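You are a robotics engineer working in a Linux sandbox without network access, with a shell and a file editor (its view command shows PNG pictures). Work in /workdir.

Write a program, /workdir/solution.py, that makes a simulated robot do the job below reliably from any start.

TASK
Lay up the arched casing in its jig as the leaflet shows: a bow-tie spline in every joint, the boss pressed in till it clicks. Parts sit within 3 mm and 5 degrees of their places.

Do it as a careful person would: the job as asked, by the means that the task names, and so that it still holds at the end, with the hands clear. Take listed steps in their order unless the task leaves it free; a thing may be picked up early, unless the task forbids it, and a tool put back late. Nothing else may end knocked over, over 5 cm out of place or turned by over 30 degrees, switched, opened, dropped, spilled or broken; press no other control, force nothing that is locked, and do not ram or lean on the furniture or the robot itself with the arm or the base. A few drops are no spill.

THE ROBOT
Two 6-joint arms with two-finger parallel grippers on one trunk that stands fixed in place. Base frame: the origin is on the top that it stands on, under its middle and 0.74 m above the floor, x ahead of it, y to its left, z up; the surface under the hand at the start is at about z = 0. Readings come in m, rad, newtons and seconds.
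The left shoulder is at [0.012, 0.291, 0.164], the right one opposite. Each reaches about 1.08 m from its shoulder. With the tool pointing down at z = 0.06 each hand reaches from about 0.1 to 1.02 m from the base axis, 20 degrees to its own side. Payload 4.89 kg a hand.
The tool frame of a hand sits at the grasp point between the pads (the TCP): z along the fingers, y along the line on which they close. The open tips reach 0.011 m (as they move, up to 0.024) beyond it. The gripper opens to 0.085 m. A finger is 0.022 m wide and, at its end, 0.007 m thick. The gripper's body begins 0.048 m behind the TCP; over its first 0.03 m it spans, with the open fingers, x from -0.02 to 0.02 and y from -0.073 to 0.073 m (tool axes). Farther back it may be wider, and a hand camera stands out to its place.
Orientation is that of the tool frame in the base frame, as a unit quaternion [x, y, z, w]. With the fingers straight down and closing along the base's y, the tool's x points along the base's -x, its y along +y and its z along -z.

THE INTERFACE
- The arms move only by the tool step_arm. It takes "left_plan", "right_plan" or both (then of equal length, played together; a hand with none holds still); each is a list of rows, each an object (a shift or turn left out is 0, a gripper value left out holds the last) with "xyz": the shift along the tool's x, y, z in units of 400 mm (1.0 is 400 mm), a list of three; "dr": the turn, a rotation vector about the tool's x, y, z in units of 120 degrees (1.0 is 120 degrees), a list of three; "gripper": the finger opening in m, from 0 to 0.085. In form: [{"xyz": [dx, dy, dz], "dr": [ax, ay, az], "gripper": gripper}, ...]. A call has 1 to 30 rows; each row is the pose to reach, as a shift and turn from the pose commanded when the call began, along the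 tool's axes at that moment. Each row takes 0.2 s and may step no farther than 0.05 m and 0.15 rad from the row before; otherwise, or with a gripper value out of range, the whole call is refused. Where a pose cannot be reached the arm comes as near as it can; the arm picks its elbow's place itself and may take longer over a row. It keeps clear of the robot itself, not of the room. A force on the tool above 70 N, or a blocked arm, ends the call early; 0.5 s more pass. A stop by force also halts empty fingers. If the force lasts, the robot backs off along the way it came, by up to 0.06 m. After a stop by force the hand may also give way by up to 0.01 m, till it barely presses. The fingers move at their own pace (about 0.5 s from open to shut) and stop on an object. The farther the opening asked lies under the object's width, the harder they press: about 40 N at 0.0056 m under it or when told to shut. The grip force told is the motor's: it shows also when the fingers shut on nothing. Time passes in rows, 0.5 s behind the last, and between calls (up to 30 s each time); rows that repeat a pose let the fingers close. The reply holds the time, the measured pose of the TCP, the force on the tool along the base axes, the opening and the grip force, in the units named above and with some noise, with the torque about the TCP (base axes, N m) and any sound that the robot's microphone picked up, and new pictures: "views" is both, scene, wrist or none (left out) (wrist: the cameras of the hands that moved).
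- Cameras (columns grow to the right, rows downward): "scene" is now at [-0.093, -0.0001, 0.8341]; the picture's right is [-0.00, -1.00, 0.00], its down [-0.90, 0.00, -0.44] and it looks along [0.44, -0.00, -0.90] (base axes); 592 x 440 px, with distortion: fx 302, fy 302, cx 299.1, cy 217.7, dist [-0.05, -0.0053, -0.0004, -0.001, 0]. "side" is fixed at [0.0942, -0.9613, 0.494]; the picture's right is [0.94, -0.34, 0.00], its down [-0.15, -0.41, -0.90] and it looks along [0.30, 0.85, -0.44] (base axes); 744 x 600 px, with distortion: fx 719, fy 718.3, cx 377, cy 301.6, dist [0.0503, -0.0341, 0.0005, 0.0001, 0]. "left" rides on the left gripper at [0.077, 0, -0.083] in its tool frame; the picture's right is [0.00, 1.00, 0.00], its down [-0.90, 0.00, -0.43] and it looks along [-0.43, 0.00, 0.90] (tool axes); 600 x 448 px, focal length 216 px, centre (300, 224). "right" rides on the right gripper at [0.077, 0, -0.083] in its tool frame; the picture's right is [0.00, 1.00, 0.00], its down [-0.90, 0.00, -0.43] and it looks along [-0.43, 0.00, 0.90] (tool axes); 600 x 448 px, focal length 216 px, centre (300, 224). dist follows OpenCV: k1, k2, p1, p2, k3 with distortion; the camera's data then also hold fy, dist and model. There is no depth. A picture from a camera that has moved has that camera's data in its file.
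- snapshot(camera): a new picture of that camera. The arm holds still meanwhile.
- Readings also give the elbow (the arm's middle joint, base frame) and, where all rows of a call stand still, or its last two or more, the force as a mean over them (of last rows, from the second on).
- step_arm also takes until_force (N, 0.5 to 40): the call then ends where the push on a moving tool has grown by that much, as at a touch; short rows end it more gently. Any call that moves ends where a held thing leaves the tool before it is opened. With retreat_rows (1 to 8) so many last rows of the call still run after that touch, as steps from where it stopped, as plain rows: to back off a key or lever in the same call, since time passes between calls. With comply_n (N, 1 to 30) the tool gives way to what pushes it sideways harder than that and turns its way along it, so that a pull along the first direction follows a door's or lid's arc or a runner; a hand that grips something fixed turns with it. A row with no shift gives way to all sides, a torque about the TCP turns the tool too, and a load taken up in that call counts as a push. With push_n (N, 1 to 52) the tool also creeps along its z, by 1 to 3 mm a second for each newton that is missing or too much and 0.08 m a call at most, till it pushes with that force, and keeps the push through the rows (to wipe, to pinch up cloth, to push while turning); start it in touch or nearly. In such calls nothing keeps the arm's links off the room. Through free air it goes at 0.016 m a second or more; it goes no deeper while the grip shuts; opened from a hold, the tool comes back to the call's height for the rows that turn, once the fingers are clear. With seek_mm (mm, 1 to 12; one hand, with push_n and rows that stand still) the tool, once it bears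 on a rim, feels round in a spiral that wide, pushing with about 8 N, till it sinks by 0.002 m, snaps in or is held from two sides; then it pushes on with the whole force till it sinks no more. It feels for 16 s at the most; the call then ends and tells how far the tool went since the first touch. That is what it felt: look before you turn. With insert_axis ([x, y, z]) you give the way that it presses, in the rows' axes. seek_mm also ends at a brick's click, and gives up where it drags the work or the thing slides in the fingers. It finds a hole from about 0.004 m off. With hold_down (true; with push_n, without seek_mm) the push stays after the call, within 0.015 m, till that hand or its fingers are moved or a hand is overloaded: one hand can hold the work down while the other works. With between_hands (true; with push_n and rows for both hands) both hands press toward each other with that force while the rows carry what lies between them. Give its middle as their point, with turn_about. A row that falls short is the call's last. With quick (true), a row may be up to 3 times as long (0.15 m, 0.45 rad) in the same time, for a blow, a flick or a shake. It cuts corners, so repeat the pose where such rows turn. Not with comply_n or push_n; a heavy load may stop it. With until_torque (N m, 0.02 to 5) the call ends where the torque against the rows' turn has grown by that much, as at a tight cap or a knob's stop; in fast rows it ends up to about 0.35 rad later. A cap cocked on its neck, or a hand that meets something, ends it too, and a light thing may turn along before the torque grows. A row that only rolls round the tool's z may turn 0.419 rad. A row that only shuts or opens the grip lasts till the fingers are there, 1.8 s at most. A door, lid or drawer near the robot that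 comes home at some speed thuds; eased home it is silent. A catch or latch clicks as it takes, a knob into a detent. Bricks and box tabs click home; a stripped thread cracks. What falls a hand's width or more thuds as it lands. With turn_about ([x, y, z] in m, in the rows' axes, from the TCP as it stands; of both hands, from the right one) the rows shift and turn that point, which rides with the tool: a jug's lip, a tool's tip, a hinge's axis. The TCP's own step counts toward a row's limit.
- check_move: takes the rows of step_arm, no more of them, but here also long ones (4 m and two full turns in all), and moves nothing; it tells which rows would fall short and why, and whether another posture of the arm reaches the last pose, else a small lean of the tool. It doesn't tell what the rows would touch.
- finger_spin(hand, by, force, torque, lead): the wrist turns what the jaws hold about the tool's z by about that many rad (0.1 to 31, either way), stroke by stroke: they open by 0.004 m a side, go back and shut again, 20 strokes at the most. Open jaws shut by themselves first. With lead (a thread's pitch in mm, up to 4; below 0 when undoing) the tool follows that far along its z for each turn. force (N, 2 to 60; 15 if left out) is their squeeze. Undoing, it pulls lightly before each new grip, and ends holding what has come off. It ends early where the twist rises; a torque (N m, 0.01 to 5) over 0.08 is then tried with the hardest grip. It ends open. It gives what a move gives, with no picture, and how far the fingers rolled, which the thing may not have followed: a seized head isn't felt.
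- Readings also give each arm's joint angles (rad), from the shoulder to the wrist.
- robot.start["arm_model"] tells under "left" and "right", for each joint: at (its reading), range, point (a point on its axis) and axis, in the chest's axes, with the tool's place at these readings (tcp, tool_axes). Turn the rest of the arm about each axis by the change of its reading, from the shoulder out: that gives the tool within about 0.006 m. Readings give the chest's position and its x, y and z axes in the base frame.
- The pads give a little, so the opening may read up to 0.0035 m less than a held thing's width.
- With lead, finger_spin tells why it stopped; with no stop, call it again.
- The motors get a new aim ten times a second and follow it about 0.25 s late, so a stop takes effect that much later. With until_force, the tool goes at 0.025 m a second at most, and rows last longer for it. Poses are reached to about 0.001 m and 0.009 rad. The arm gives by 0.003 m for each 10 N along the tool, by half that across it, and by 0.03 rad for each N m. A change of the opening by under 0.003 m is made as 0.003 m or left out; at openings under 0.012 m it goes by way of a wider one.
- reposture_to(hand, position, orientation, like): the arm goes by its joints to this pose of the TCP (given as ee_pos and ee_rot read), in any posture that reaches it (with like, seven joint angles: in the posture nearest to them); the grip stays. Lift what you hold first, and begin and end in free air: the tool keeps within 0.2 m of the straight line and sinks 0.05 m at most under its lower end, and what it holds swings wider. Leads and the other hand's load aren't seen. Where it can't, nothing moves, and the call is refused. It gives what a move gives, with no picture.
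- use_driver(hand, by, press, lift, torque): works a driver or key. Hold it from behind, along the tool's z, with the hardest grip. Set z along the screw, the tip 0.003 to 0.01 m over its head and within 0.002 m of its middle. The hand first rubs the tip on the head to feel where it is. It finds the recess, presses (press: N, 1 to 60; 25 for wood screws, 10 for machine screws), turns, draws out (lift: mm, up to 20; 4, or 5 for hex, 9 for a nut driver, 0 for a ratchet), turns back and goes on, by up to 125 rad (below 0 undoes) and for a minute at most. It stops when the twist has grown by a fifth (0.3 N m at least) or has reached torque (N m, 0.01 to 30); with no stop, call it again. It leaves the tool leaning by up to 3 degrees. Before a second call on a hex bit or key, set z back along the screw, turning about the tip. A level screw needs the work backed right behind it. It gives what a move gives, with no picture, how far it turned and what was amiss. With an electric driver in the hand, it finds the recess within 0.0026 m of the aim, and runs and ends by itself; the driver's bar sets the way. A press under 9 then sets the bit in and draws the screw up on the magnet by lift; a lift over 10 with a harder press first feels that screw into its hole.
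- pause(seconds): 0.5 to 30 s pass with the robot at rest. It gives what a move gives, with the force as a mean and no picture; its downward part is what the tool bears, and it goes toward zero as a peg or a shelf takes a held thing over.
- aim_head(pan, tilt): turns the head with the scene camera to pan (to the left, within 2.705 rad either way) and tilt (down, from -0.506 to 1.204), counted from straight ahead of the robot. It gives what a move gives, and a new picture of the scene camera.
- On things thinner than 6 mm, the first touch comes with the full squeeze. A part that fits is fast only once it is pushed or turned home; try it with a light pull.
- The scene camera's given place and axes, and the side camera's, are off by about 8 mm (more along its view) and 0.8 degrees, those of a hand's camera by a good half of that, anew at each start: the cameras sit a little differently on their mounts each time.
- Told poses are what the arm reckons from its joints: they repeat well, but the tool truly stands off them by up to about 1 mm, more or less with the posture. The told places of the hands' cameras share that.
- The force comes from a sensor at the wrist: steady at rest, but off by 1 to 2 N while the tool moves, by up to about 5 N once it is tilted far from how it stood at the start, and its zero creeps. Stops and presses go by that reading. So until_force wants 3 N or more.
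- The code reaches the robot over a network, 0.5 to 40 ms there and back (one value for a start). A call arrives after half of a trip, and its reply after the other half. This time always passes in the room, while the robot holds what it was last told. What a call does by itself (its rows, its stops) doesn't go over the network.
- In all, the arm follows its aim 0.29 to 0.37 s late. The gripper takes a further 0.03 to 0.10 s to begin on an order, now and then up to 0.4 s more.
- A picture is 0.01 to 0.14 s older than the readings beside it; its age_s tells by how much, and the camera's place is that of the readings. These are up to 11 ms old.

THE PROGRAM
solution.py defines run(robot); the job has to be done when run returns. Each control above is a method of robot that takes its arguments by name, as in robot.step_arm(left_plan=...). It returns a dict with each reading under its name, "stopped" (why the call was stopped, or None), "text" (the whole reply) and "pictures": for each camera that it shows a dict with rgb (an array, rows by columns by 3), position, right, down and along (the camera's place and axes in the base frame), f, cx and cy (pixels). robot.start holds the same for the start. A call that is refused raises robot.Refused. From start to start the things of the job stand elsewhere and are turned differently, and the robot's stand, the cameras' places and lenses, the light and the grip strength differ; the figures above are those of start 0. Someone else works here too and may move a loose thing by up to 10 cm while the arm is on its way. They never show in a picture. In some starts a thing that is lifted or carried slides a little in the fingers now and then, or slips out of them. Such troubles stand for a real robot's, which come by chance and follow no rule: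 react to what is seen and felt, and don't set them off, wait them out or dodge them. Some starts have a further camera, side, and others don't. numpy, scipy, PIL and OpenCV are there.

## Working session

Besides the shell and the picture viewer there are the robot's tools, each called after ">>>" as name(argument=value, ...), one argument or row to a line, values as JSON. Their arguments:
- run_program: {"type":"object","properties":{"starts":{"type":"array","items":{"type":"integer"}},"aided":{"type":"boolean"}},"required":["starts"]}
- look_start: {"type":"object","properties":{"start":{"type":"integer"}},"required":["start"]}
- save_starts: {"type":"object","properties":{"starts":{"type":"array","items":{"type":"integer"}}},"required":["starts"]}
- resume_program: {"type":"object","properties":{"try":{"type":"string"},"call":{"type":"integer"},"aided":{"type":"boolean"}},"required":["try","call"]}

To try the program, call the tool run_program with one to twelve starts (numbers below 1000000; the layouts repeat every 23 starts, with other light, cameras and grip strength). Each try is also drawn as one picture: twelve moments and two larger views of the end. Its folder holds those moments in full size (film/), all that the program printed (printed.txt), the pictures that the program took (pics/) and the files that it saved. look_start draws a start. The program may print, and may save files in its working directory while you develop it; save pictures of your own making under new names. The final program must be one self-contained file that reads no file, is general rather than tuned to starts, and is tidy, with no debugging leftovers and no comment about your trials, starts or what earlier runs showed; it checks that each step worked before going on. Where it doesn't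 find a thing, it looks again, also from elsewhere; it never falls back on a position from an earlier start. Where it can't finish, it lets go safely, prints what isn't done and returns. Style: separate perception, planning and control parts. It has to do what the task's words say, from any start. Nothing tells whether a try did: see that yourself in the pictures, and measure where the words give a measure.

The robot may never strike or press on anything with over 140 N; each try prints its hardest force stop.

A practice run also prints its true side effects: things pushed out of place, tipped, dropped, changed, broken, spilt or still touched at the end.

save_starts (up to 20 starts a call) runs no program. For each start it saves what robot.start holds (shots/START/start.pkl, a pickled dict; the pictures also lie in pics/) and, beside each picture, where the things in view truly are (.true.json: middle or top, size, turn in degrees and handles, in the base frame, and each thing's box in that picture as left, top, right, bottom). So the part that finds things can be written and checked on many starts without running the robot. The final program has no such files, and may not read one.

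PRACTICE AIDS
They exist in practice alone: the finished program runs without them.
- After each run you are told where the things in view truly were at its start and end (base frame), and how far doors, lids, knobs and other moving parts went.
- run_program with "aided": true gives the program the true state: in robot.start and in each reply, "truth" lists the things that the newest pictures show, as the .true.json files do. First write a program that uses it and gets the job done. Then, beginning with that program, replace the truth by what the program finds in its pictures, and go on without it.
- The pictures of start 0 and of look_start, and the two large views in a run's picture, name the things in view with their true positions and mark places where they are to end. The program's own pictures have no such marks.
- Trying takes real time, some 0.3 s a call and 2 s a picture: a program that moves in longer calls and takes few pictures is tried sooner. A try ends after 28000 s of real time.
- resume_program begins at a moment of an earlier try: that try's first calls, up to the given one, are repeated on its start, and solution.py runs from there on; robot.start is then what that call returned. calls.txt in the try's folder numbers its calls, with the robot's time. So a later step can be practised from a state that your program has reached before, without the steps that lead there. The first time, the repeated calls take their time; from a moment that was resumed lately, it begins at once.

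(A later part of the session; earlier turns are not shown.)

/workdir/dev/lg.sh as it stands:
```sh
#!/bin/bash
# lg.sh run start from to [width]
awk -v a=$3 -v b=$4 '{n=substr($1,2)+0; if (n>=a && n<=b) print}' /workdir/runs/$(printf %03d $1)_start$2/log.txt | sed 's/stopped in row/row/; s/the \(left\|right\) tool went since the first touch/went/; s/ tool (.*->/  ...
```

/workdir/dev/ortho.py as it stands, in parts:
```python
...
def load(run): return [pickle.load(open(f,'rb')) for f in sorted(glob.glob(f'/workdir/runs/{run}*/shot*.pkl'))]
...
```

View /workdir/runs/021_start41/film.png

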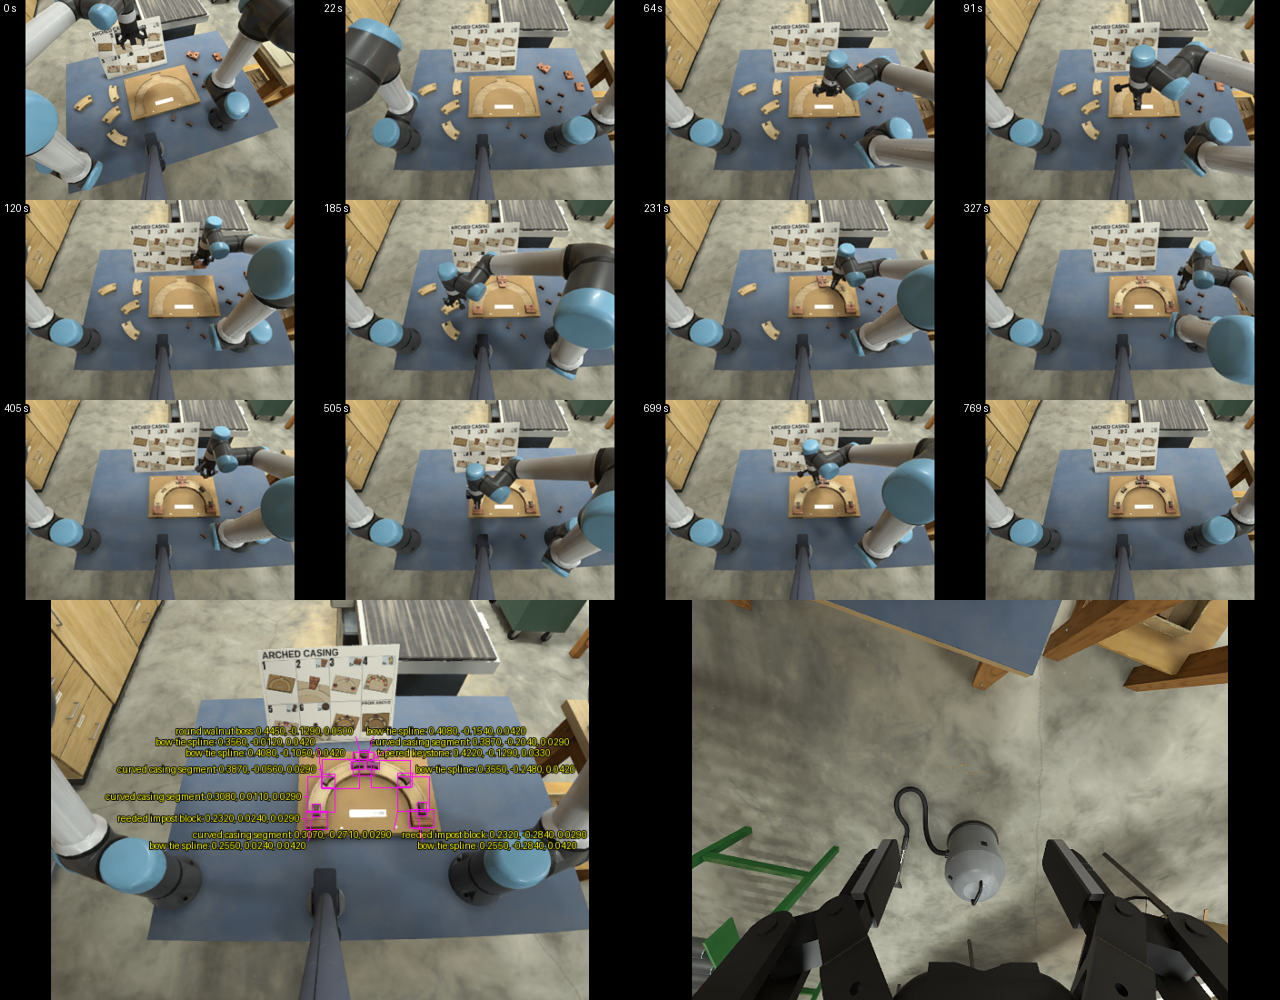

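```bash
cd /workdir/dev; ./lg.sh 21 41 364 436 190; cat t_track.py
```

```text
#364 step_arm {'until_force': 5} ['row 1 (left hand): TOUCH'] [0.3563, -0.0134, 0.0873] [-0.2, 0.2, 1.9] 0.0
#366 pressed 9.9
#367 inspect middle left spline [ 0.2 -3.4 9.5]mm [-0.2 0.2 -0. ]deg False
#369 look left 2 known, lacking ['spline'] strays 0
#369 inspect middle left spline [-1.2 0.5 -0. ]mm [-0.2 -0.1 -0.3]deg True
#369 SETBACK the part does not sit in its slot
#369 SEAT spline (354.8,-14.2,30.0 yaw49.3 tilt0.2) left w0.036 cost 0.0 lean 0 -> (355.9,-13.6,30.0 yaw49.6 tilt0.0)
#372 look left 3 known, lacking [] strays 0
#379 hold [-0.1 -0. -9.8]mm [ 0. 0. -0.]deg
#379 goal [1.2 0.9 0. ]mm [-0. -0. 0.]deg
#382 insert True [ 0.2 0.2 -1.3]mm [0.2 0.2 0.2]deg
#389 step_arm {'until_force': 5} ['row 1 (left hand): TOUCH'] [0.3564, -0.014, 0.085] [0.3, -0.1, 1.5] 0.0
#391 pressed 7.3
#392 inspect middle left spline [ 0.2 -0.4 0. ]mm [ 0. -0. 0.2]deg True
#394 look left 2 known, lacking ['spline'] strays 0
#394 inspect middle left spline [-0.4 0. 0. ]mm [ 0. -0. 0.6]deg True
#394 SETBACK the part does not sit in its slot
#394 SEAT spline (355.7,-13.9,30.0 yaw50.2 tilt0.0) left w0.036 cost 0.0 lean 0 -> (355.9,-13.6,30.0 yaw49.6 tilt0.0)
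#397 look left 3 known, lacking [] strays 0
#404 hold NONE
#404 SETBACK the part cannot be made out in the fingers
#404 set down at (359.1,157.7,0.0 yaw50.1 tilt0.0)
#408 step_arm {'until_force': 5} ['row 3 (left hand): TOUCH'] [0.3591, 0.1574, 0.031] [0.2, 0.2, 0.7] 0.036
#411 look left 3 known, lacking [] strays 0
#411 SEAT spline (360.8,159.0,-0.0 yaw49.5 tilt0.0) left w0.0166 cost 1.0 lean 0 -> (355.9,-13.6,30.0 yaw49.6 tilt0.0)
#414 look left 3 known, lacking [] strays 0
#421 hold [ 0.1 -0.1 0. ]mm [-0. -0. -0.]deg
#421 goal [1.2 0.6 0.1]mm [-0.1 0. 0. ]deg
#425 insert True [ 0. 0. -0.1]mm [ 0.1 -0. -0.1]deg
#434 pressed 0.5
#435 inspect middle left spline [ 0.7 -0.1 -0. ]mm [ 0.1 -0. 0.4]deg True
#435 == top left spline t=667.3
#435 SEAT spline (233.6,-476.1,0.0 yaw48.6 tilt0.0) right w0.02 cost 7.0 lean 10 -> (408.1,-106.6,30.0 yaw-170.9 tilt0.0)
"""t_track.py run from to name: the truth of a part and the hand's readings, where they change."""
import sys; from rec import *
L=load(sys.argv[1]); last=None
for k in range(int(sys.argv[2]),min(int(sys.argv[3]),len(L))):
    n,kw,r=L[k]; t=[(t['centre'],t['tilt'],t['yaw']) for t in r.get('truth',[]) if sys.argv[4] in t['name']]
    h='left' if 'left_plan' in kw else 'right'
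    shut=n=='step_arm' and any(row.get('gripper')==0 for row in kw[h+'_plan'])
    if (t and t!=last) or shut: print(k,h,r.get(h+'_ee_pos'),r.get(h+'_finger_gap'),'SHUT' if shut else '',t)
    last=t or last
```

```bash
cd /workdir/dev; ./lg.sh 21 36 411 470 190
```

```text
#411 step_arm {'until_force': 5} ['row 1 (left hand): TOUCH'] [0.4077, -0.0562, 0.0874] [-0.9, -1.1, 1.0] 0.0
#413 pressed 9.9
#414 inspect top left spline [-0.1 2.2 9. ]mm [ 0.3 -0.3 -0.4]deg False
#416 look left 1 known, lacking ['spline'] strays 0
#416 inspect top left spline [ 0.6 -0.2 0.1]mm [-0.1 0.3 0.1]deg True
#416 SETBACK the part does not sit in its slot
#418 look left 2 known, lacking [] strays 0
#418 SETBACK no spline can be reached
#418 SEAT spline (408.0,-56.1,33.1 yaw9.0 tilt3.6) left w0.02 cost 6.3 lean 10 -> (407.6,-56.4,30.0 yaw9.1 tilt0.0)
#421 look left 2 known, lacking [] strays 0
#428 hold [-1.4 -0.1 -6.4]mm [-0. 0. -0.]deg
#428 goal [0.3 0.1 0.3]mm [-0. 0.1 -0. ]deg
#431 insert True [ 0. -0.3 -1.1]mm [ 0.1 0.1 -0.3]deg
#438 step_arm {'until_force': 5} ['row 1 (left hand): TOUCH'] [0.4074, -0.0563, 0.0871] [-0.6, -0.9, 0.6] 0.0
#440 pressed 9.7
#441 inspect top left spline [-0. -1.4 0.2]mm [ 0.1 -0.1 1. ]deg True
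#443 look left 1 known, lacking ['spline'] strays 0
#443 inspect top left spline [0.6 0.1 0.1]mm [-0.2 0.3 0.6]deg True
#443 SETBACK the part does not sit in its slot
#443 SEAT spline (408.2,-56.2,30.1 yaw9.7 tilt0.4) left w0.0166 cost 4.1 lean 20 -> (407.6,-56.4,30.0 yaw9.1 tilt0.0)
#446 look left 2 known, lacking [] strays 0
#453 hold [-0.1 -0.1 -0.1]mm [-0. -0. -0.]deg
#453 goal [0.3 0.1 0.4]mm [-0.1 0. -0.1]deg
#456 step_arm {'until_force': 10} ['row 5 (left hand): TOUCH'] [0.4064, -0.0472, 0.0713] [-1.4, -0.9, 0.0] 0.0188
#458 step_arm {'push_n': 12, 'seek_mm': 3} ['went: [-0.0024, -0.0003, -0.0039]', 'row 4 (left hand): SANK'] [0.4045, -0.0473, 0.0674] [0.2, -0.8, -1.2] 0.0177
#458 insert True [-0.9 -0.2 -0.4]mm [-0.2 -1.7 -0.3]deg
#467 pressed 0.4
#468 inspect top left spline [-0.1 -0.7 0.1]mm [-0. -0. 0.3]deg True
#468 == boss t=751.1
#468 SEAT boss (136.4,-564.6,-0.0 yaw0.0 tilt0.0) right w0.027 cost 2.1 lean 20 -> (444.0,-80.4,43.0 yaw-59.9 tilt0.0)
```

```bash
cd /workdir/dev; cat > t_near.py <<'E'
"""t_near.py run from to name x y: truth of the named part nearest to (x,y)."""
import sys; from rec import *
import numpy as np
L=load(sys.argv[1]); last=None; p=np.array([float(sys.argv[5]),float(sys.argv[6])])
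for k in range(int(sys.argv[2]),min(int(sys.argv[3]),len(L))):
    n,kw,r=L[k]; t=[(t['centre'],t['tilt'],t['yaw']) for t in r.get('truth',[]) if sys.argv[4] in t['name']]
    t=sorted(t,key=lambda t:np.linalg.norm(np.array(t[0][:2])-p))[:1]
    h='left' if 'left_plan' in kw or kw.get('camera')=='left' else 'right'
    print(k,n,h,r.get(h+'_ee_pos'),r.get(h+'_finger_gap'),r.get(h+'_ft_force'),t)
E
python t_near.py 21:41 365 406 spline 0.356 -0.013; echo; python t_near.py 21:36 412 448 spline 0.408 -0.056
```

```text
365 step_arm left [0.3563, -0.0135, 0.0872] 0.0 [-1.8, 1.7, 8.8] [([0.359, -0.015, 0.051], 2, 49.0)]
366 step_arm left [0.3559, -0.0134, 0.1438] 0.0 [-0.1, 0.3, -0.2] [([0.359, -0.015, 0.051], 2, 49.0)]
367 snapshot left None None None [([0.359, -0.015, 0.051], 2, 49.0)]
368 step_arm left [0.3962, -0.0144, 0.1494] 0.0853 [-0.2, 0.3, 0.2] [([0.359, -0.015, 0.051], 2, 49.0)]
369 snapshot left None None None [([0.359, -0.015, 0.051], 2, 49.0)]
370 step_arm left [0.3543, -0.0142, 0.1237] 0.0491 [0.1, 0.6, 0.2] [([0.359, -0.015, 0.051], 2, 49.0)]
371 check_move left None None None [([0.359, -0.015, 0.051], 2, 49.0)]
372 snapshot left None None None [([0.359, -0.015, 0.051], 2, 49.0)]
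373 step_arm left [0.3543, -0.0134, 0.099] 0.0491 [0.2, -0.1, 0.3] [([0.359, -0.015, 0.051], 2, 49.0)]
374 step_arm left [0.3545, -0.0145, 0.0638] 0.0491 [0.0, 0.3, 0.5] [([0.359, -0.015, 0.051], 2, 49.0)]
375 step_arm left [0.3546, -0.0145, 0.0638] 0.036 [0.3, 0.4, 0.2] [([0.356, -0.013, 0.05], 0, 49.0)]
376 step_arm left [0.3546, -0.0145, 0.1243] 0.036 [0.1, 0.5, -0.4] [([0.356, -0.013, 0.111], 0, 49.0)]
377 step_arm left [0.3556, -0.0135, 0.1231] 0.036 [-0.2, 0.5, -0.3] [([0.357, -0.012, 0.109], 0, 49.0)]
378 check_move left None None None [([0.357, -0.012, 0.109], 0, 49.0)]
379 snapshot left None None None [([0.357, -0.012, 0.109], 0, 49.0)]
380 step_arm left [0.3559, -0.0125, 0.0976] 0.036 [0.2, 0.2, 0.0] [([0.357, -0.011, 0.084], 0, 50.0)]
381 step_arm left [0.3558, -0.0127, 0.0862] 0.036 [-0.4, 0.4, 0.3] [([0.357, -0.011, 0.072], 0, 50.0)]
382 step_arm left [0.356, -0.0121, 0.0723] 0.036 [0.1, 0.3, 0.3] [([0.357, -0.01, 0.059], 0, 50.0)]
383 step_arm left [0.3559, -0.0121, 0.0724] 0.0489 [0.0, 0.2, 0.1] [([0.354, -0.015, 0.048], 23, 50.0)]
384 step_arm left [0.3558, -0.0123, 0.1329] 0.0489 [-0.4, 0.5, -0.5] [([0.354, -0.015, 0.048], 23, 50.0)]
385 step_arm left [0.3558, -0.0123, 0.1329] 0.0 [0.0, 0.5, -0.5] [([0.354, -0.015, 0.048], 23, 50.0)]
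386 step_arm left [0.3557, -0.0138, 0.1374] 0.0 [-0.2, 1.0, -0.4] [([0.354, -0.015, 0.048], 23, 50.0)]
387 check_move left None None None [([0.354, -0.015, 0.048], 23, 50.0)]
388 step_arm left [0.3559, -0.0138, 0.0932] 0.0 [0.2, 0.1, 0.4] [([0.354, -0.015, 0.048], 23, 50.0)]
389 step_arm left [0.3564, -0.014, 0.085] 0.0 [0.3, -0.1, 1.5] [([0.354, -0.015, 0.048], 23, 50.0)]
390 step_arm left [0.3564, -0.0142, 0.0846] 0.0 [1.3, 0.9, 9.0] [([0.354, -0.015, 0.047], 24, 50.0)]
391 step_arm left [0.3558, -0.013, 0.1413] 0.0 [-0.1, 0.2, -0.3] [([0.354, -0.015, 0.048], 24, 50.0)]
392 snapshot left None None None [([0.354, -0.015, 0.048], 24, 50.0)]
393 step_arm left [0.3929, -0.0116, 0.1385] 0.0853 [-0.4, 0.1, -0.3] [([0.354, -0.015, 0.048], 24, 50.0)]
394 snapshot left None None None [([0.354, -0.015, 0.048], 24, 50.0)]
395 step_arm left [0.3564, -0.0135, 0.1232] 0.0491 [0.0, 0.3, 0.0] [([0.354, -0.015, 0.048], 24, 50.0)]
396 check_move left None None None [([0.354, -0.015, 0.048], 24, 50.0)]
397 snapshot left None None None [([0.354, -0.015, 0.048], 24, 50.0)]
398 step_arm left [0.3561, -0.0107, 0.0988] 0.0491 [-0.3, 0.6, 0.1] [([0.354, -0.015, 0.048], 24, 50.0)]
399 step_arm left [0.3563, -0.0108, 0.0642] 0.0491 [-0.3, 0.6, 0.4] [([0.354, -0.015, 0.048], 24, 50.0)]
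400 step_arm left [0.3568, -0.0113, 0.0645] 0.036 [-0.3, 0.2, 0.6] [([0.354, -0.015, 0.048], 23, 50.0)]
401 step_arm left [0.3569, -0.0113, 0.1241] 0.036 [-0.2, 0.3, -0.5] [([0.354, -0.015, 0.107], 23, 50.0)]
402 step_arm left [0.3558, -0.0134, 0.124] 0.036 [0.2, 0.4, -0.3] [([0.353, -0.017, 0.107], 23, 49.0)]
403 check_move left None None None [([0.353, -0.017, 0.107], 23, 49.0)]
404 snapshot left None None None [([0.353, -0.017, 0.107], 23, 49.0)]
405 step_arm left [0.3587, 0.1576, 0.0942] 0.036 [0.0, 0.2, -0.1] [([0.255, 0.024, 0.042], 0, 91.0)]

412 step_arm left [0.4077, -0.0563, 0.0872] 0.0 [-2.9, 0.6, 9.8] [([0.408, -0.053, 0.051], 3, -172.0)]
413 step_arm left [0.4075, -0.0561, 0.143] 0.0 [-0.5, -0.9, -0.8] [([0.408, -0.053, 0.051], 3, -172.0)]
414 snapshot left None None None [([0.408, -0.053, 0.051], 3, -172.0)]
415 step_arm left [0.4403, -0.0721, 0.1523] 0.0853 [-0.7, -0.7, -0.3] [([0.408, -0.053, 0.051], 3, -172.0)]
416 snapshot left None None None [([0.408, -0.053, 0.051], 3, -172.0)]
417 step_arm left [0.4412, -0.0376, 0.1551] 0.0853 [-1.0, -1.0, -0.6] [([0.408, -0.053, 0.051], 3, -172.0)]
418 snapshot left None None None [([0.408, -0.053, 0.051], 3, -172.0)]
419 step_arm left [0.4097, -0.0351, 0.1323] 0.0336 [-1.0, -0.9, -0.5] [([0.408, -0.053, 0.051], 3, -172.0)]
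420 check_move left None None None [([0.408, -0.053, 0.051], 3, -172.0)]
421 snapshot left None None None [([0.408, -0.053, 0.051], 3, -172.0)]
422 step_arm left [0.4091, -0.0369, 0.1079] 0.0336 [-1.3, -0.9, -0.9] [([0.408, -0.053, 0.051], 3, -172.0)]
423 step_arm left [0.4069, -0.0405, 0.0731] 0.0336 [-1.6, -0.5, -0.5] [([0.408, -0.053, 0.051], 3, -172.0)]
424 step_arm left [0.4069, -0.0405, 0.0733] 0.02 [-1.8, -0.5, 0.4] [([0.408, -0.054, 0.052], 6, -171.0)]
425 step_arm left [0.41, -0.034, 0.132] 0.02 [-1.4, -0.9, -1.2] [([0.411, -0.048, 0.111], 6, -171.0)]
426 step_arm left [0.4042, -0.0341, 0.1278] 0.02 [-1.0, -0.5, -1.4] [([0.406, -0.048, 0.107], 3, -171.0)]
427 check_move left None None None [([0.406, -0.048, 0.107], 3, -171.0)]
428 snapshot left None None None [([0.406, -0.048, 0.107], 3, -171.0)]
429 step_arm left [0.4046, -0.0397, 0.0993] 0.02 [-1.7, -0.9, -0.6] [([0.407, -0.053, 0.078], 3, -171.0)]
430 step_arm left [0.4049, -0.0397, 0.0876] 0.02 [-1.7, -0.9, -1.3] [([0.407, -0.053, 0.066], 3, -171.0)]
431 step_arm left [0.4055, -0.04, 0.074] 0.02 [-1.5, -0.7, -0.6] [([0.408, -0.053, 0.053], 3, -171.0)]
432 step_arm left [0.4055, -0.04, 0.074] 0.0328 [-1.6, -0.6, -0.8] [([0.408, -0.053, 0.051], 3, -171.0)]
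433 step_arm left [0.404, -0.0337, 0.1337] 0.0328 [-1.3, -0.4, -1.4] [([0.408, -0.053, 0.051], 3, -171.0)]
434 step_arm left [0.4042, -0.0336, 0.1336] 0.0 [-1.1, -0.5, -1.6] [([0.408, -0.053, 0.051], 3, -171.0)]
435 step_arm left [0.4074, -0.056, 0.1372] 0.0 [-0.7, -0.5, -1.1] [([0.408, -0.053, 0.051], 3, -171.0)]
436 check_move left None None None [([0.408, -0.053, 0.051], 3, -171.0)]
437 step_arm left [0.4076, -0.0563, 0.0932] 0.0 [-0.9, -0.9, -0.1] [([0.408, -0.053, 0.051], 3, -171.0)]
438 step_arm left [0.4074, -0.0563, 0.0871] 0.0 [-0.6, -0.9, 0.6] [([0.408, -0.053, 0.051], 3, -171.0)]
439 step_arm left [0.4075, -0.0563, 0.087] 0.0 [-2.5, 0.5, 9.8] [([0.408, -0.053, 0.051], 3, -171.0)]
440 step_arm left [0.4074, -0.0566, 0.1432] 0.0 [-0.9, -1.1, -0.7] [([0.408, -0.053, 0.051], 3, -171.0)]
441 snapshot left None None None [([0.408, -0.053, 0.051], 3, -171.0)]
442 step_arm left [0.441, -0.0756, 0.1394] 0.0853 [-0.7, -1.0, -0.8] [([0.408, -0.053, 0.051], 3, -171.0)]
443 snapshot left None None None [([0.408, -0.053, 0.051], 3, -171.0)]
444 step_arm left [0.4055, -0.0364, 0.126] 0.0223 [-1.6, -0.9, -1.5] [([0.408, -0.053, 0.051], 3, -171.0)]
445 check_move left None None None [([0.408, -0.053, 0.051], 3, -171.0)]
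446 snapshot left None None None [([0.408, -0.053, 0.051], 3, -171.0)]
447 step_arm left [0.4085, -0.0399, 0.1057] 0.0223 [-1.5, -0.2, -1.0] [([0.408, -0.053, 0.051], 3, -171.0)]
```

```bash
cd /workdir; cat src/40_world.py
```

```text
CLOSE_VIEW = 0.25


def in_good_sight(eye, points):
    """Whether points on the table are near enough, and seen steeply enough, to tell parts apart."""
    rays = eye - points
    return (norm(rays, axis=-1) < 0.5) & (unit(rays)[..., 2] > 0.55)


def footprint_distance(thing, points):
    """How far points are from a thing's bounding box, seen from above."""
    local = apply(inv(thing.pose), points * [1, 1, 0] + thing.middle * UP)
    return norm(local - np.clip(local, thing.shape.low, thing.shape.high), axis=1)


def unlikeliness(part):
    """By how much a pose has to fit better than the upright one; a plain underside fits too easily."""
    plain_side_up = part.shape is not BOSS and tilt_of(part.pose) > 135 * DEG
    return 0.08 * (not part.upright) + 0.12 * plain_side_up


class World:
    """What is known of the table: the jig, the leaflet, the parts, and where parts may still hide.

    loose: the parts that are not seated; strays: wood that was seen but not recognised; upset: the shapes
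    of which a part may have fallen over; spots: points on the table, with the doubt that a part lies there;
    earlier: the last few views from the hands.
    """

    def __init__(self, table, jig, leaflet):
        self.table, self.jig, self.leaflet = table, jig, leaflet
        self.slots, self.loose, self.strays, self.upset = make_slots(), [], [], set()
        self.blue, self.earlier = {}, []
        spots = plane_grid(table.min(0), table.max(0), 0.01, 0.0).reshape(-1, 3)
        self.spots = spots[[cv2.pointPolygonTest(table, tuple(spot[:2]), True) > 0.02 for spot in spots]]
        self.doubt = np.ones(len(self.spots))
        self.bare = np.zeros(len(self.spots), bool)

    def place_of(self, slot):
        return self.jig.pose @ slot.pose

    def placed(self):
        return [slot.part for slot in self.slots if slot.part]

    def things(self, without=None):
        return [thing for thing in [self.jig] + self.placed() + self.loose if thing is not without]

    def lacking(self):
        """The shapes of which fewer are known than the job needs."""
        return [shape for shape in PART_SHAPES if sum(part.shape is shape for part in self.loose)
                < sum(slot.shape is shape and not slot.part for slot in self.slots)]

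    def rests_of(self, shape):
        """The ways in which a part of this shape may be lying."""
        return shape.rests if shape in self.upset else shape.rests[:1]

    def same_part(self, part):
        """A part as it is known now, turned like its earlier record; None unless seen there from close by."""
        for other in self.loose:
            if other.shape is part.shape and other.seen_from < CLOSE_VIEW and norm(other.middle - part.middle) < 0.012:
                other.pose = min((other.pose @ twin for twin in part.shape.twins),
                                 key=lambda pose: norm(turn_between(pose, part.pose)))
                if norm(turn_between(other.pose, part.pose)) < 20 * DEG:
                    return other
        return None

    # ---- parts on the table --------------------------------------------------------------------------

    def signed_map(self, view, camera):
        """Per pixel: +1 for wood on the table, -1 for the bare table, 0 where the bare table cannot show."""
        blue = view.table_warmth()
        if blue is not None:
            self.blue.setdefault(camera, []).append(blue)
        if camera not in self.blue:
            return np.zeros_like(view.warmth)
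        fixtures = [corners for thing in [self.jig, self.leaflet] + self.placed() for corners in thing.blocks]
        hidden = view.covered | (view.outline([at_height(self.table, 0)]) == 0) | grown(view.outline(fixtures), 2)
        signed = np.clip((view.warmth - np.median(self.blue[camera]) - 0.25) / 0.1, -1, 1)
        return (signed * ~hidden).astype(np.float32)

    def unexplained(self, view, signed, slack):
        """A signed map with the known loose parts, and some pixels round them, taken out."""
        known = view.outline([corners for part in self.loose for corners in part.blocks])
        return signed * ~grown(known, slack)

    def read_overview(self, view):
        """Renew from a head picture where unknown parts may lie."""
        signed = self.unexplained(view, self.signed_map(view, "scene"), 6)
        wood, blue = (cv2.blur((sign * signed > 0.3).astype(np.float32), (7, 7)) for sign in (1, -1))
        pixels = view.project(self.spots)
        self.bare = view.sample(blue, pixels, 0) > 0.97
        self.doubt = np.where(view.sample(wood, pixels, 0) > 0.1, 10, np.where(self.bare, 0.02, 1.0))
        for thing in self.things() + [self.leaflet]:
            self.doubt[footprint_distance(thing, self.spots) < 0.005] = 0

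    def read_close_view(self, view, hand):
        """Follow the known parts in a hand's picture, and add those that are new."""
        signed = self.signed_map(view, hand)
        for part in list(self.loose):
            self._follow(view, signed, part)
        self.strays = []
        waiting = blobs_of(self.unexplained(view, signed, 3) > 0.3, 40)
        while waiting:
            blob = waiting.pop(0)
            patch = view.on_plane(np.argwhere(blob)[:, ::-1], 0.012)
            extent = np.ptp(patch, axis=0).max()
            if not 0.012 < extent < 0.3 or not in_good_sight(view.eye, patch.mean(0)):
                continue
            part = self._identify(view, signed, blob, [shape for shape in PART_SHAPES if shape.radius < extent])
            if part:
                self.loose = [other for other in self.loose if norm(other.middle - part.middle) > 0.018] + [part]
                waiting += blobs_of(blob & (self.unexplained(view, signed, 3) > 0.3), 60)
            elif np.median(view.warmth[blob]) > np.median(self.blue[hand]) + 0.52:
                self.strays.append(block(cv2.convexHull(patch[:, :2].astype(np.float32))[:, 0], 0, HEAD_TOP))
        seen = view.sample(signed, view.project(self.spots), 0) * in_good_sight(view.eye, self.spots)
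        self.bare = (self.bare | (seen < -0.5)) & (seen < 0.5)
        self.doubt[seen < -0.5] *= 0.01
        self.doubt[seen > 0] *= 0.5
        for part in self.loose:
            self.doubt[footprint_distance(part, self.spots) < 0.01] = 0
        self.earlier = self.earlier[-2:] + [view]

    def _follow(self, view, signed, part):
        """Measure a known part anew if this picture allows it, and forget it if it is no longer there."""
        judged, ground, _ = silhouette_check(view, signed, part)
        distance = norm(part.middle - view.eye)
        in_sight = in_good_sight(view.eye, part.middle)
        against_table = in_sight and judged > 0.6 and not part.propped
        uncovered = view.sample(view.covered, view.project(part.corners), True).mean() < 0.2
        if against_table and distance < max(1.2 * part.seen_from, CLOSE_VIEW):
            self.loose.remove(part)
            alike = [shape for shape in PART_SHAPES if 0.6 < shape.radius / part.shape.radius < 1.6]
            found = self._identify(view, signed, view.outline(part.blocks) > 0, alike, part)
            if found or (judged < 0.85 and ground < 0.15):
                self.loose.append(found or part)
        elif judged > 0.3 and ground > (0.45 if against_table else 0.8):
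            self.loose.remove(part)
        elif in_sight and distance < CLOSE_VIEW and uncovered:
            spread = FREE_SPREAD if part.propped else level_spread(0.002, 0.06)
            pose, support = fit_thing([view], part, self.things(part), spread, 0.004)
            if support > 0.5:
                part.pose, part.seen_from = pose, distance
            elif part.propped and support < 0.35:
                self.loose.remove(part)

    def _identify(self, view, signed, blob, shapes, expected=None):
        """The part on the table that best explains a blob, if any does."""
        signed = self.unexplained(view, signed, 1)
        guesses = [(score, shape, pose) for shape in shapes for rest in self.rests_of(shape)
                   for score, pose in silhouette_guesses(view, signed, blob, shape, rest, shape.radius / 25)[:4]]
        least = max([0.5] + [score - 0.15 for score, _, _ in guesses])
        parts = [Thing(shape, pose) for score, shape, pose in guesses if score > least]
        found = []
        for part in parts + ([Thing(expected.shape, expected.pose)] if expected else []):
            part.pose, support = fit_thing([view], part, self.things(), level_spread(0.004, 0.12), 0.005)
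            part.seen_from = norm(part.middle - view.eye)
            judged, ground, clutter = silhouette_check(view, signed, part)
            mark = support - 2 * ground - 0.5 * clutter - unlikeliness(part)
            plain = judged > 0.5 if expected else judged > 0.65 and clutter < 0.15 + 3 * part.shape.radius
            if mark > 0.45 and plain and blob[view.outline(part.blocks) > 0].any():
                found.append((mark, part))
        if any(part.shape in self.upset for _, part in found):
            found = [(mark + sum(self._borne_out(each, part) for each in self.earlier + [view]), part)
                     for mark, part in found]
        return max(found, key=lambda pair: pair[0])[1] if found else None

    def _borne_out(self, view, part):
        """How well a view agrees with a part's pose; in one view alone, fallen poses can look alike."""
        if not in_good_sight(view.eye, part.middle):
            return 0.0
        pose, support = fit_thing([view], part, self.things(), level_spread(0.001, 0.05), 0.003)
        return support + edges_explained(view, Thing(part.shape, pose), self.things())

    # ---- parts in and on the jig ---------------------------------------------------------------------

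    def reddish_map(self, view):
        """Per pixel: +1 for unknown reddish or dark wood, -1 for what it may lie on, 0 where it cannot show."""
        def pixels_of(things):
            return grown(view.outline([corners for thing in things for corners in thing.blocks]), 1)

        plate = pixels_of([self.jig]) & ~view.covered
        if plate.sum() < 2000:
            return np.zeros_like(view.warmth)
        red, warmth = (hue - np.median(hue[plate]) for hue in (view.colour @ np.float32([1, -2.1, 1]), view.warmth))
        signed = np.minimum((red - 0.12) / 0.04, (warmth + 0.4) / 0.08)
        placed, brightness = self.placed(), view.colour[..., 0]
        alike = [part for part in placed + self.loose if part.shape in (SPLINE, BOSS) or part not in placed]
        hidden = view.covered | (view.outline([at_height(self.table, 0)]) == 0) | pixels_of(alike + [self.leaflet])
        for part in placed:
            face = pixels_of([part]) & ~hidden
            if part.shape in (KEYSTONE, IMPOST) and face.any():
                signed[face] = (np.percentile(brightness[face], 70) - brightness[face] - 0.25) / 0.08
        return np.clip(signed, -1, 1) * ~hidden

    def find_on_jig(self, views, shape, centre):
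        """Look near a point, in pictures from different sides, for a part that lies on the jig or against it."""
        maps = [self.reddish_map(view) for view in views]
        floors = 0, JIG_TOP, JIG_FLOOR + THICK, JIG_FLOOR + HEAD_TOP
        guesses = [guess for view, signed in zip(views, maps) for floor in floors
                   for guess in self._guesses_on(floor, view, signed, shape, centre)]
        found = [self._fit_freely(views, maps, Thing(shape, pose))
                 for _, pose in sorted(guesses, key=lambda guess: -guess[0])[:60 if shape is SEGMENT else 24]]
        if not found:
            return
        # An edge fit reaches only a few degrees far, so the best few are shaken and fitted again.
        found, random = sorted(found, key=lambda pair: -pair[0])[:4], np.random.default_rng(0)
        for k in list(range(len(found))) * 20:
            part = found[k][1]
            shaken = about(part.middle, random.normal(0, 0.13, 3)) @ moved(part.pose, random.normal(0, 0.003, 3))
            found[k] = max(found[k], self._fit_freely(views, maps, Thing(shape, shaken)), key=lambda pair: pair[0])
        mark, part = max(found, key=lambda pair: pair[0])
        if mark > 0.5:
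            self.loose.append(part)

    def _fit_freely(self, views, maps, part):
        """How well a part explains some pictures once it is fitted to them at any tilt, and the part."""
        for _ in range(2):
            part.pose, support = fit_thing(views, part, self.things(), FREE_SPREAD, 0.004)
        judged, ground, clutter = np.transpose([silhouette_check(*pair, part) for pair in zip(views, maps)])
        doubt = 0.15 if part.shape is SEGMENT else (ground + 0.5 * clutter).mean() + (judged.min() < 0.2)
        return support - doubt - 0.03 * (not part.upright) - 0.4 * self._intrudes(part), part

    def _guesses_on(self, floor, view, signed, shape, centre):
        """Scored poses for a part that rests on one level: a segment by its edges, the others by their colour."""
        def plausible(points):
            return np.abs(self._levels_under(points) - floor).min() < 0.01

        if shape is SEGMENT:
            leans = [about(shape.centre, 0.25 * way) for way in (0 * UP, ALONG_X, -ALONG_X, ALONG_Y, -ALONG_Y)]
            return [(score, pose @ lean) for score, pose in outline_guesses(view, self.things(), centre, shape, floor)
                    if score > 0.2 and plausible(apply(pose, shape.corners)) for lean in leans]
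        guesses = []
        for blob in blobs_of(signed > 0.3, 100)[:3]:
            patch = view.on_plane(np.argwhere(blob)[::5, ::-1], floor + shape.centre[2])
            if np.ptp(patch, axis=0).max() < 0.2 and in_good_sight(view.eye, patch.mean(0)) and plausible(patch):
                for rest in shape.rests + shape.leans:
                    guesses += silhouette_guesses(view, signed, blob, shape, rest, shape.radius / 20, floor)
        return [(score, pose) for score, pose in guesses if score > 0.4]

    def _intrudes(self, part):
        """Whether a part would take up the room of the jig, or of another part."""
        core = part.middle + np.array([0, 0.35, 0.7])[:, None, None] * (part.corners - part.middle)
        return any(other.shape.contains(apply(inv(other.pose), core)).any() for other in self.things())

    def _levels_under(self, points):
        """The heights on which a part could rest at these points."""
        return np.max([(footprint_distance(thing, points) < 0.001) * thing.corners[:, 2].max()
                       for thing in [self.jig] + self.placed()], 0)

    def register(self, view, slot):
        """How far the jig appears moved in this view, judged near a slot by its edges and the parts in it."""
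        move, support = fit_group([view], [self.jig] + self.placed(), self.loose, flat(*self.place_of(slot)[:3, 3]),
                                  [0.001, 0.001, 0.0005, 0.0015, 0.0015, 0.003], 0.002)
        return move if support > 0.3 else None

    def goal_for(self, view, slot, carried):
        """Where a part has to go as this view has it: its slot, shifted to suit the parts that it joins."""
        move = self.register(view, slot)
        if move is None:
            return None
        place = move @ self.place_of(slot)
        others = [Thing(thing.shape, move @ thing.pose) for thing in self.things()] + [carried]
        shifts = []
        for mate in slot.mates:
            guess = Thing(mate.shape, move @ mate.part.pose)
            pose, support = fit_thing([view], guess, others, level_spread(0.0003, 0.004), 0.0015)
            if support > 0.3:
                mate.part.pose = inv(move) @ pose
            joint = blend(slot.pose, mate.pose, 0.7) if slot.shape is SEGMENT else slot.pose
            seen = inv(place) @ move @ mate.part.pose @ inv(mate.pose) @ joint
            shifts.append(seen[:3, 3] - (inv(slot.pose) @ joint)[:3, 3])
        shift = np.mean(shifts, 0) if shifts else np.zeros(3)
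        return place @ (along_arch(shift[0]) if slot.shape is SEGMENT else flat(*shift[:2]))

    def inspect(self, view, slot, felt):
        """The part near a slot as this view shows it, or None; and whether it sits there properly.

        felt: the pose at which the hand left it.
        """
        move = self.register(view, slot)
        if move is None:
            return None, False
        others = [Thing(thing.shape, move @ thing.pose) for thing in self.things(slot.part)]
        place = self.place_of(slot)
        fits = [fit_thing([view], Thing(slot.shape, guess), others, [0.001, 0.001, 0.0005, 0.01, 0.01, 0.02], 0.003)
                for guess in [move @ place, felt] + [move @ place @ misfit for misfit in misfits(slot.shape)]]
        lead = 0.12 if slot.shape is SPLINE else 0.04
        pose, support = max(fits, key=lambda fit: fit[1] + lead * (fit is fits[0]))
        if support < 0.35:
            return None, False
        part = Thing(slot.shape, inv(move) @ pose, norm(pose[:3, 3] - view.eye))
        askew = turn_between(place, part.pose) * [1, 1, slot.shape is not BOSS]
        return part, norm(part.pose[:3, 3] - place[:3, 3]) < 0.002 and norm(askew) < 3 * DEG

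    def shows_seated(self, view, slot):
        """Whether a view shows, from close by, that a slot's part is still in its place."""
        return norm(slot.part.middle - view.eye) < CLOSE_VIEW and self.inspect(view, slot, slot.part.pose)[1]
```

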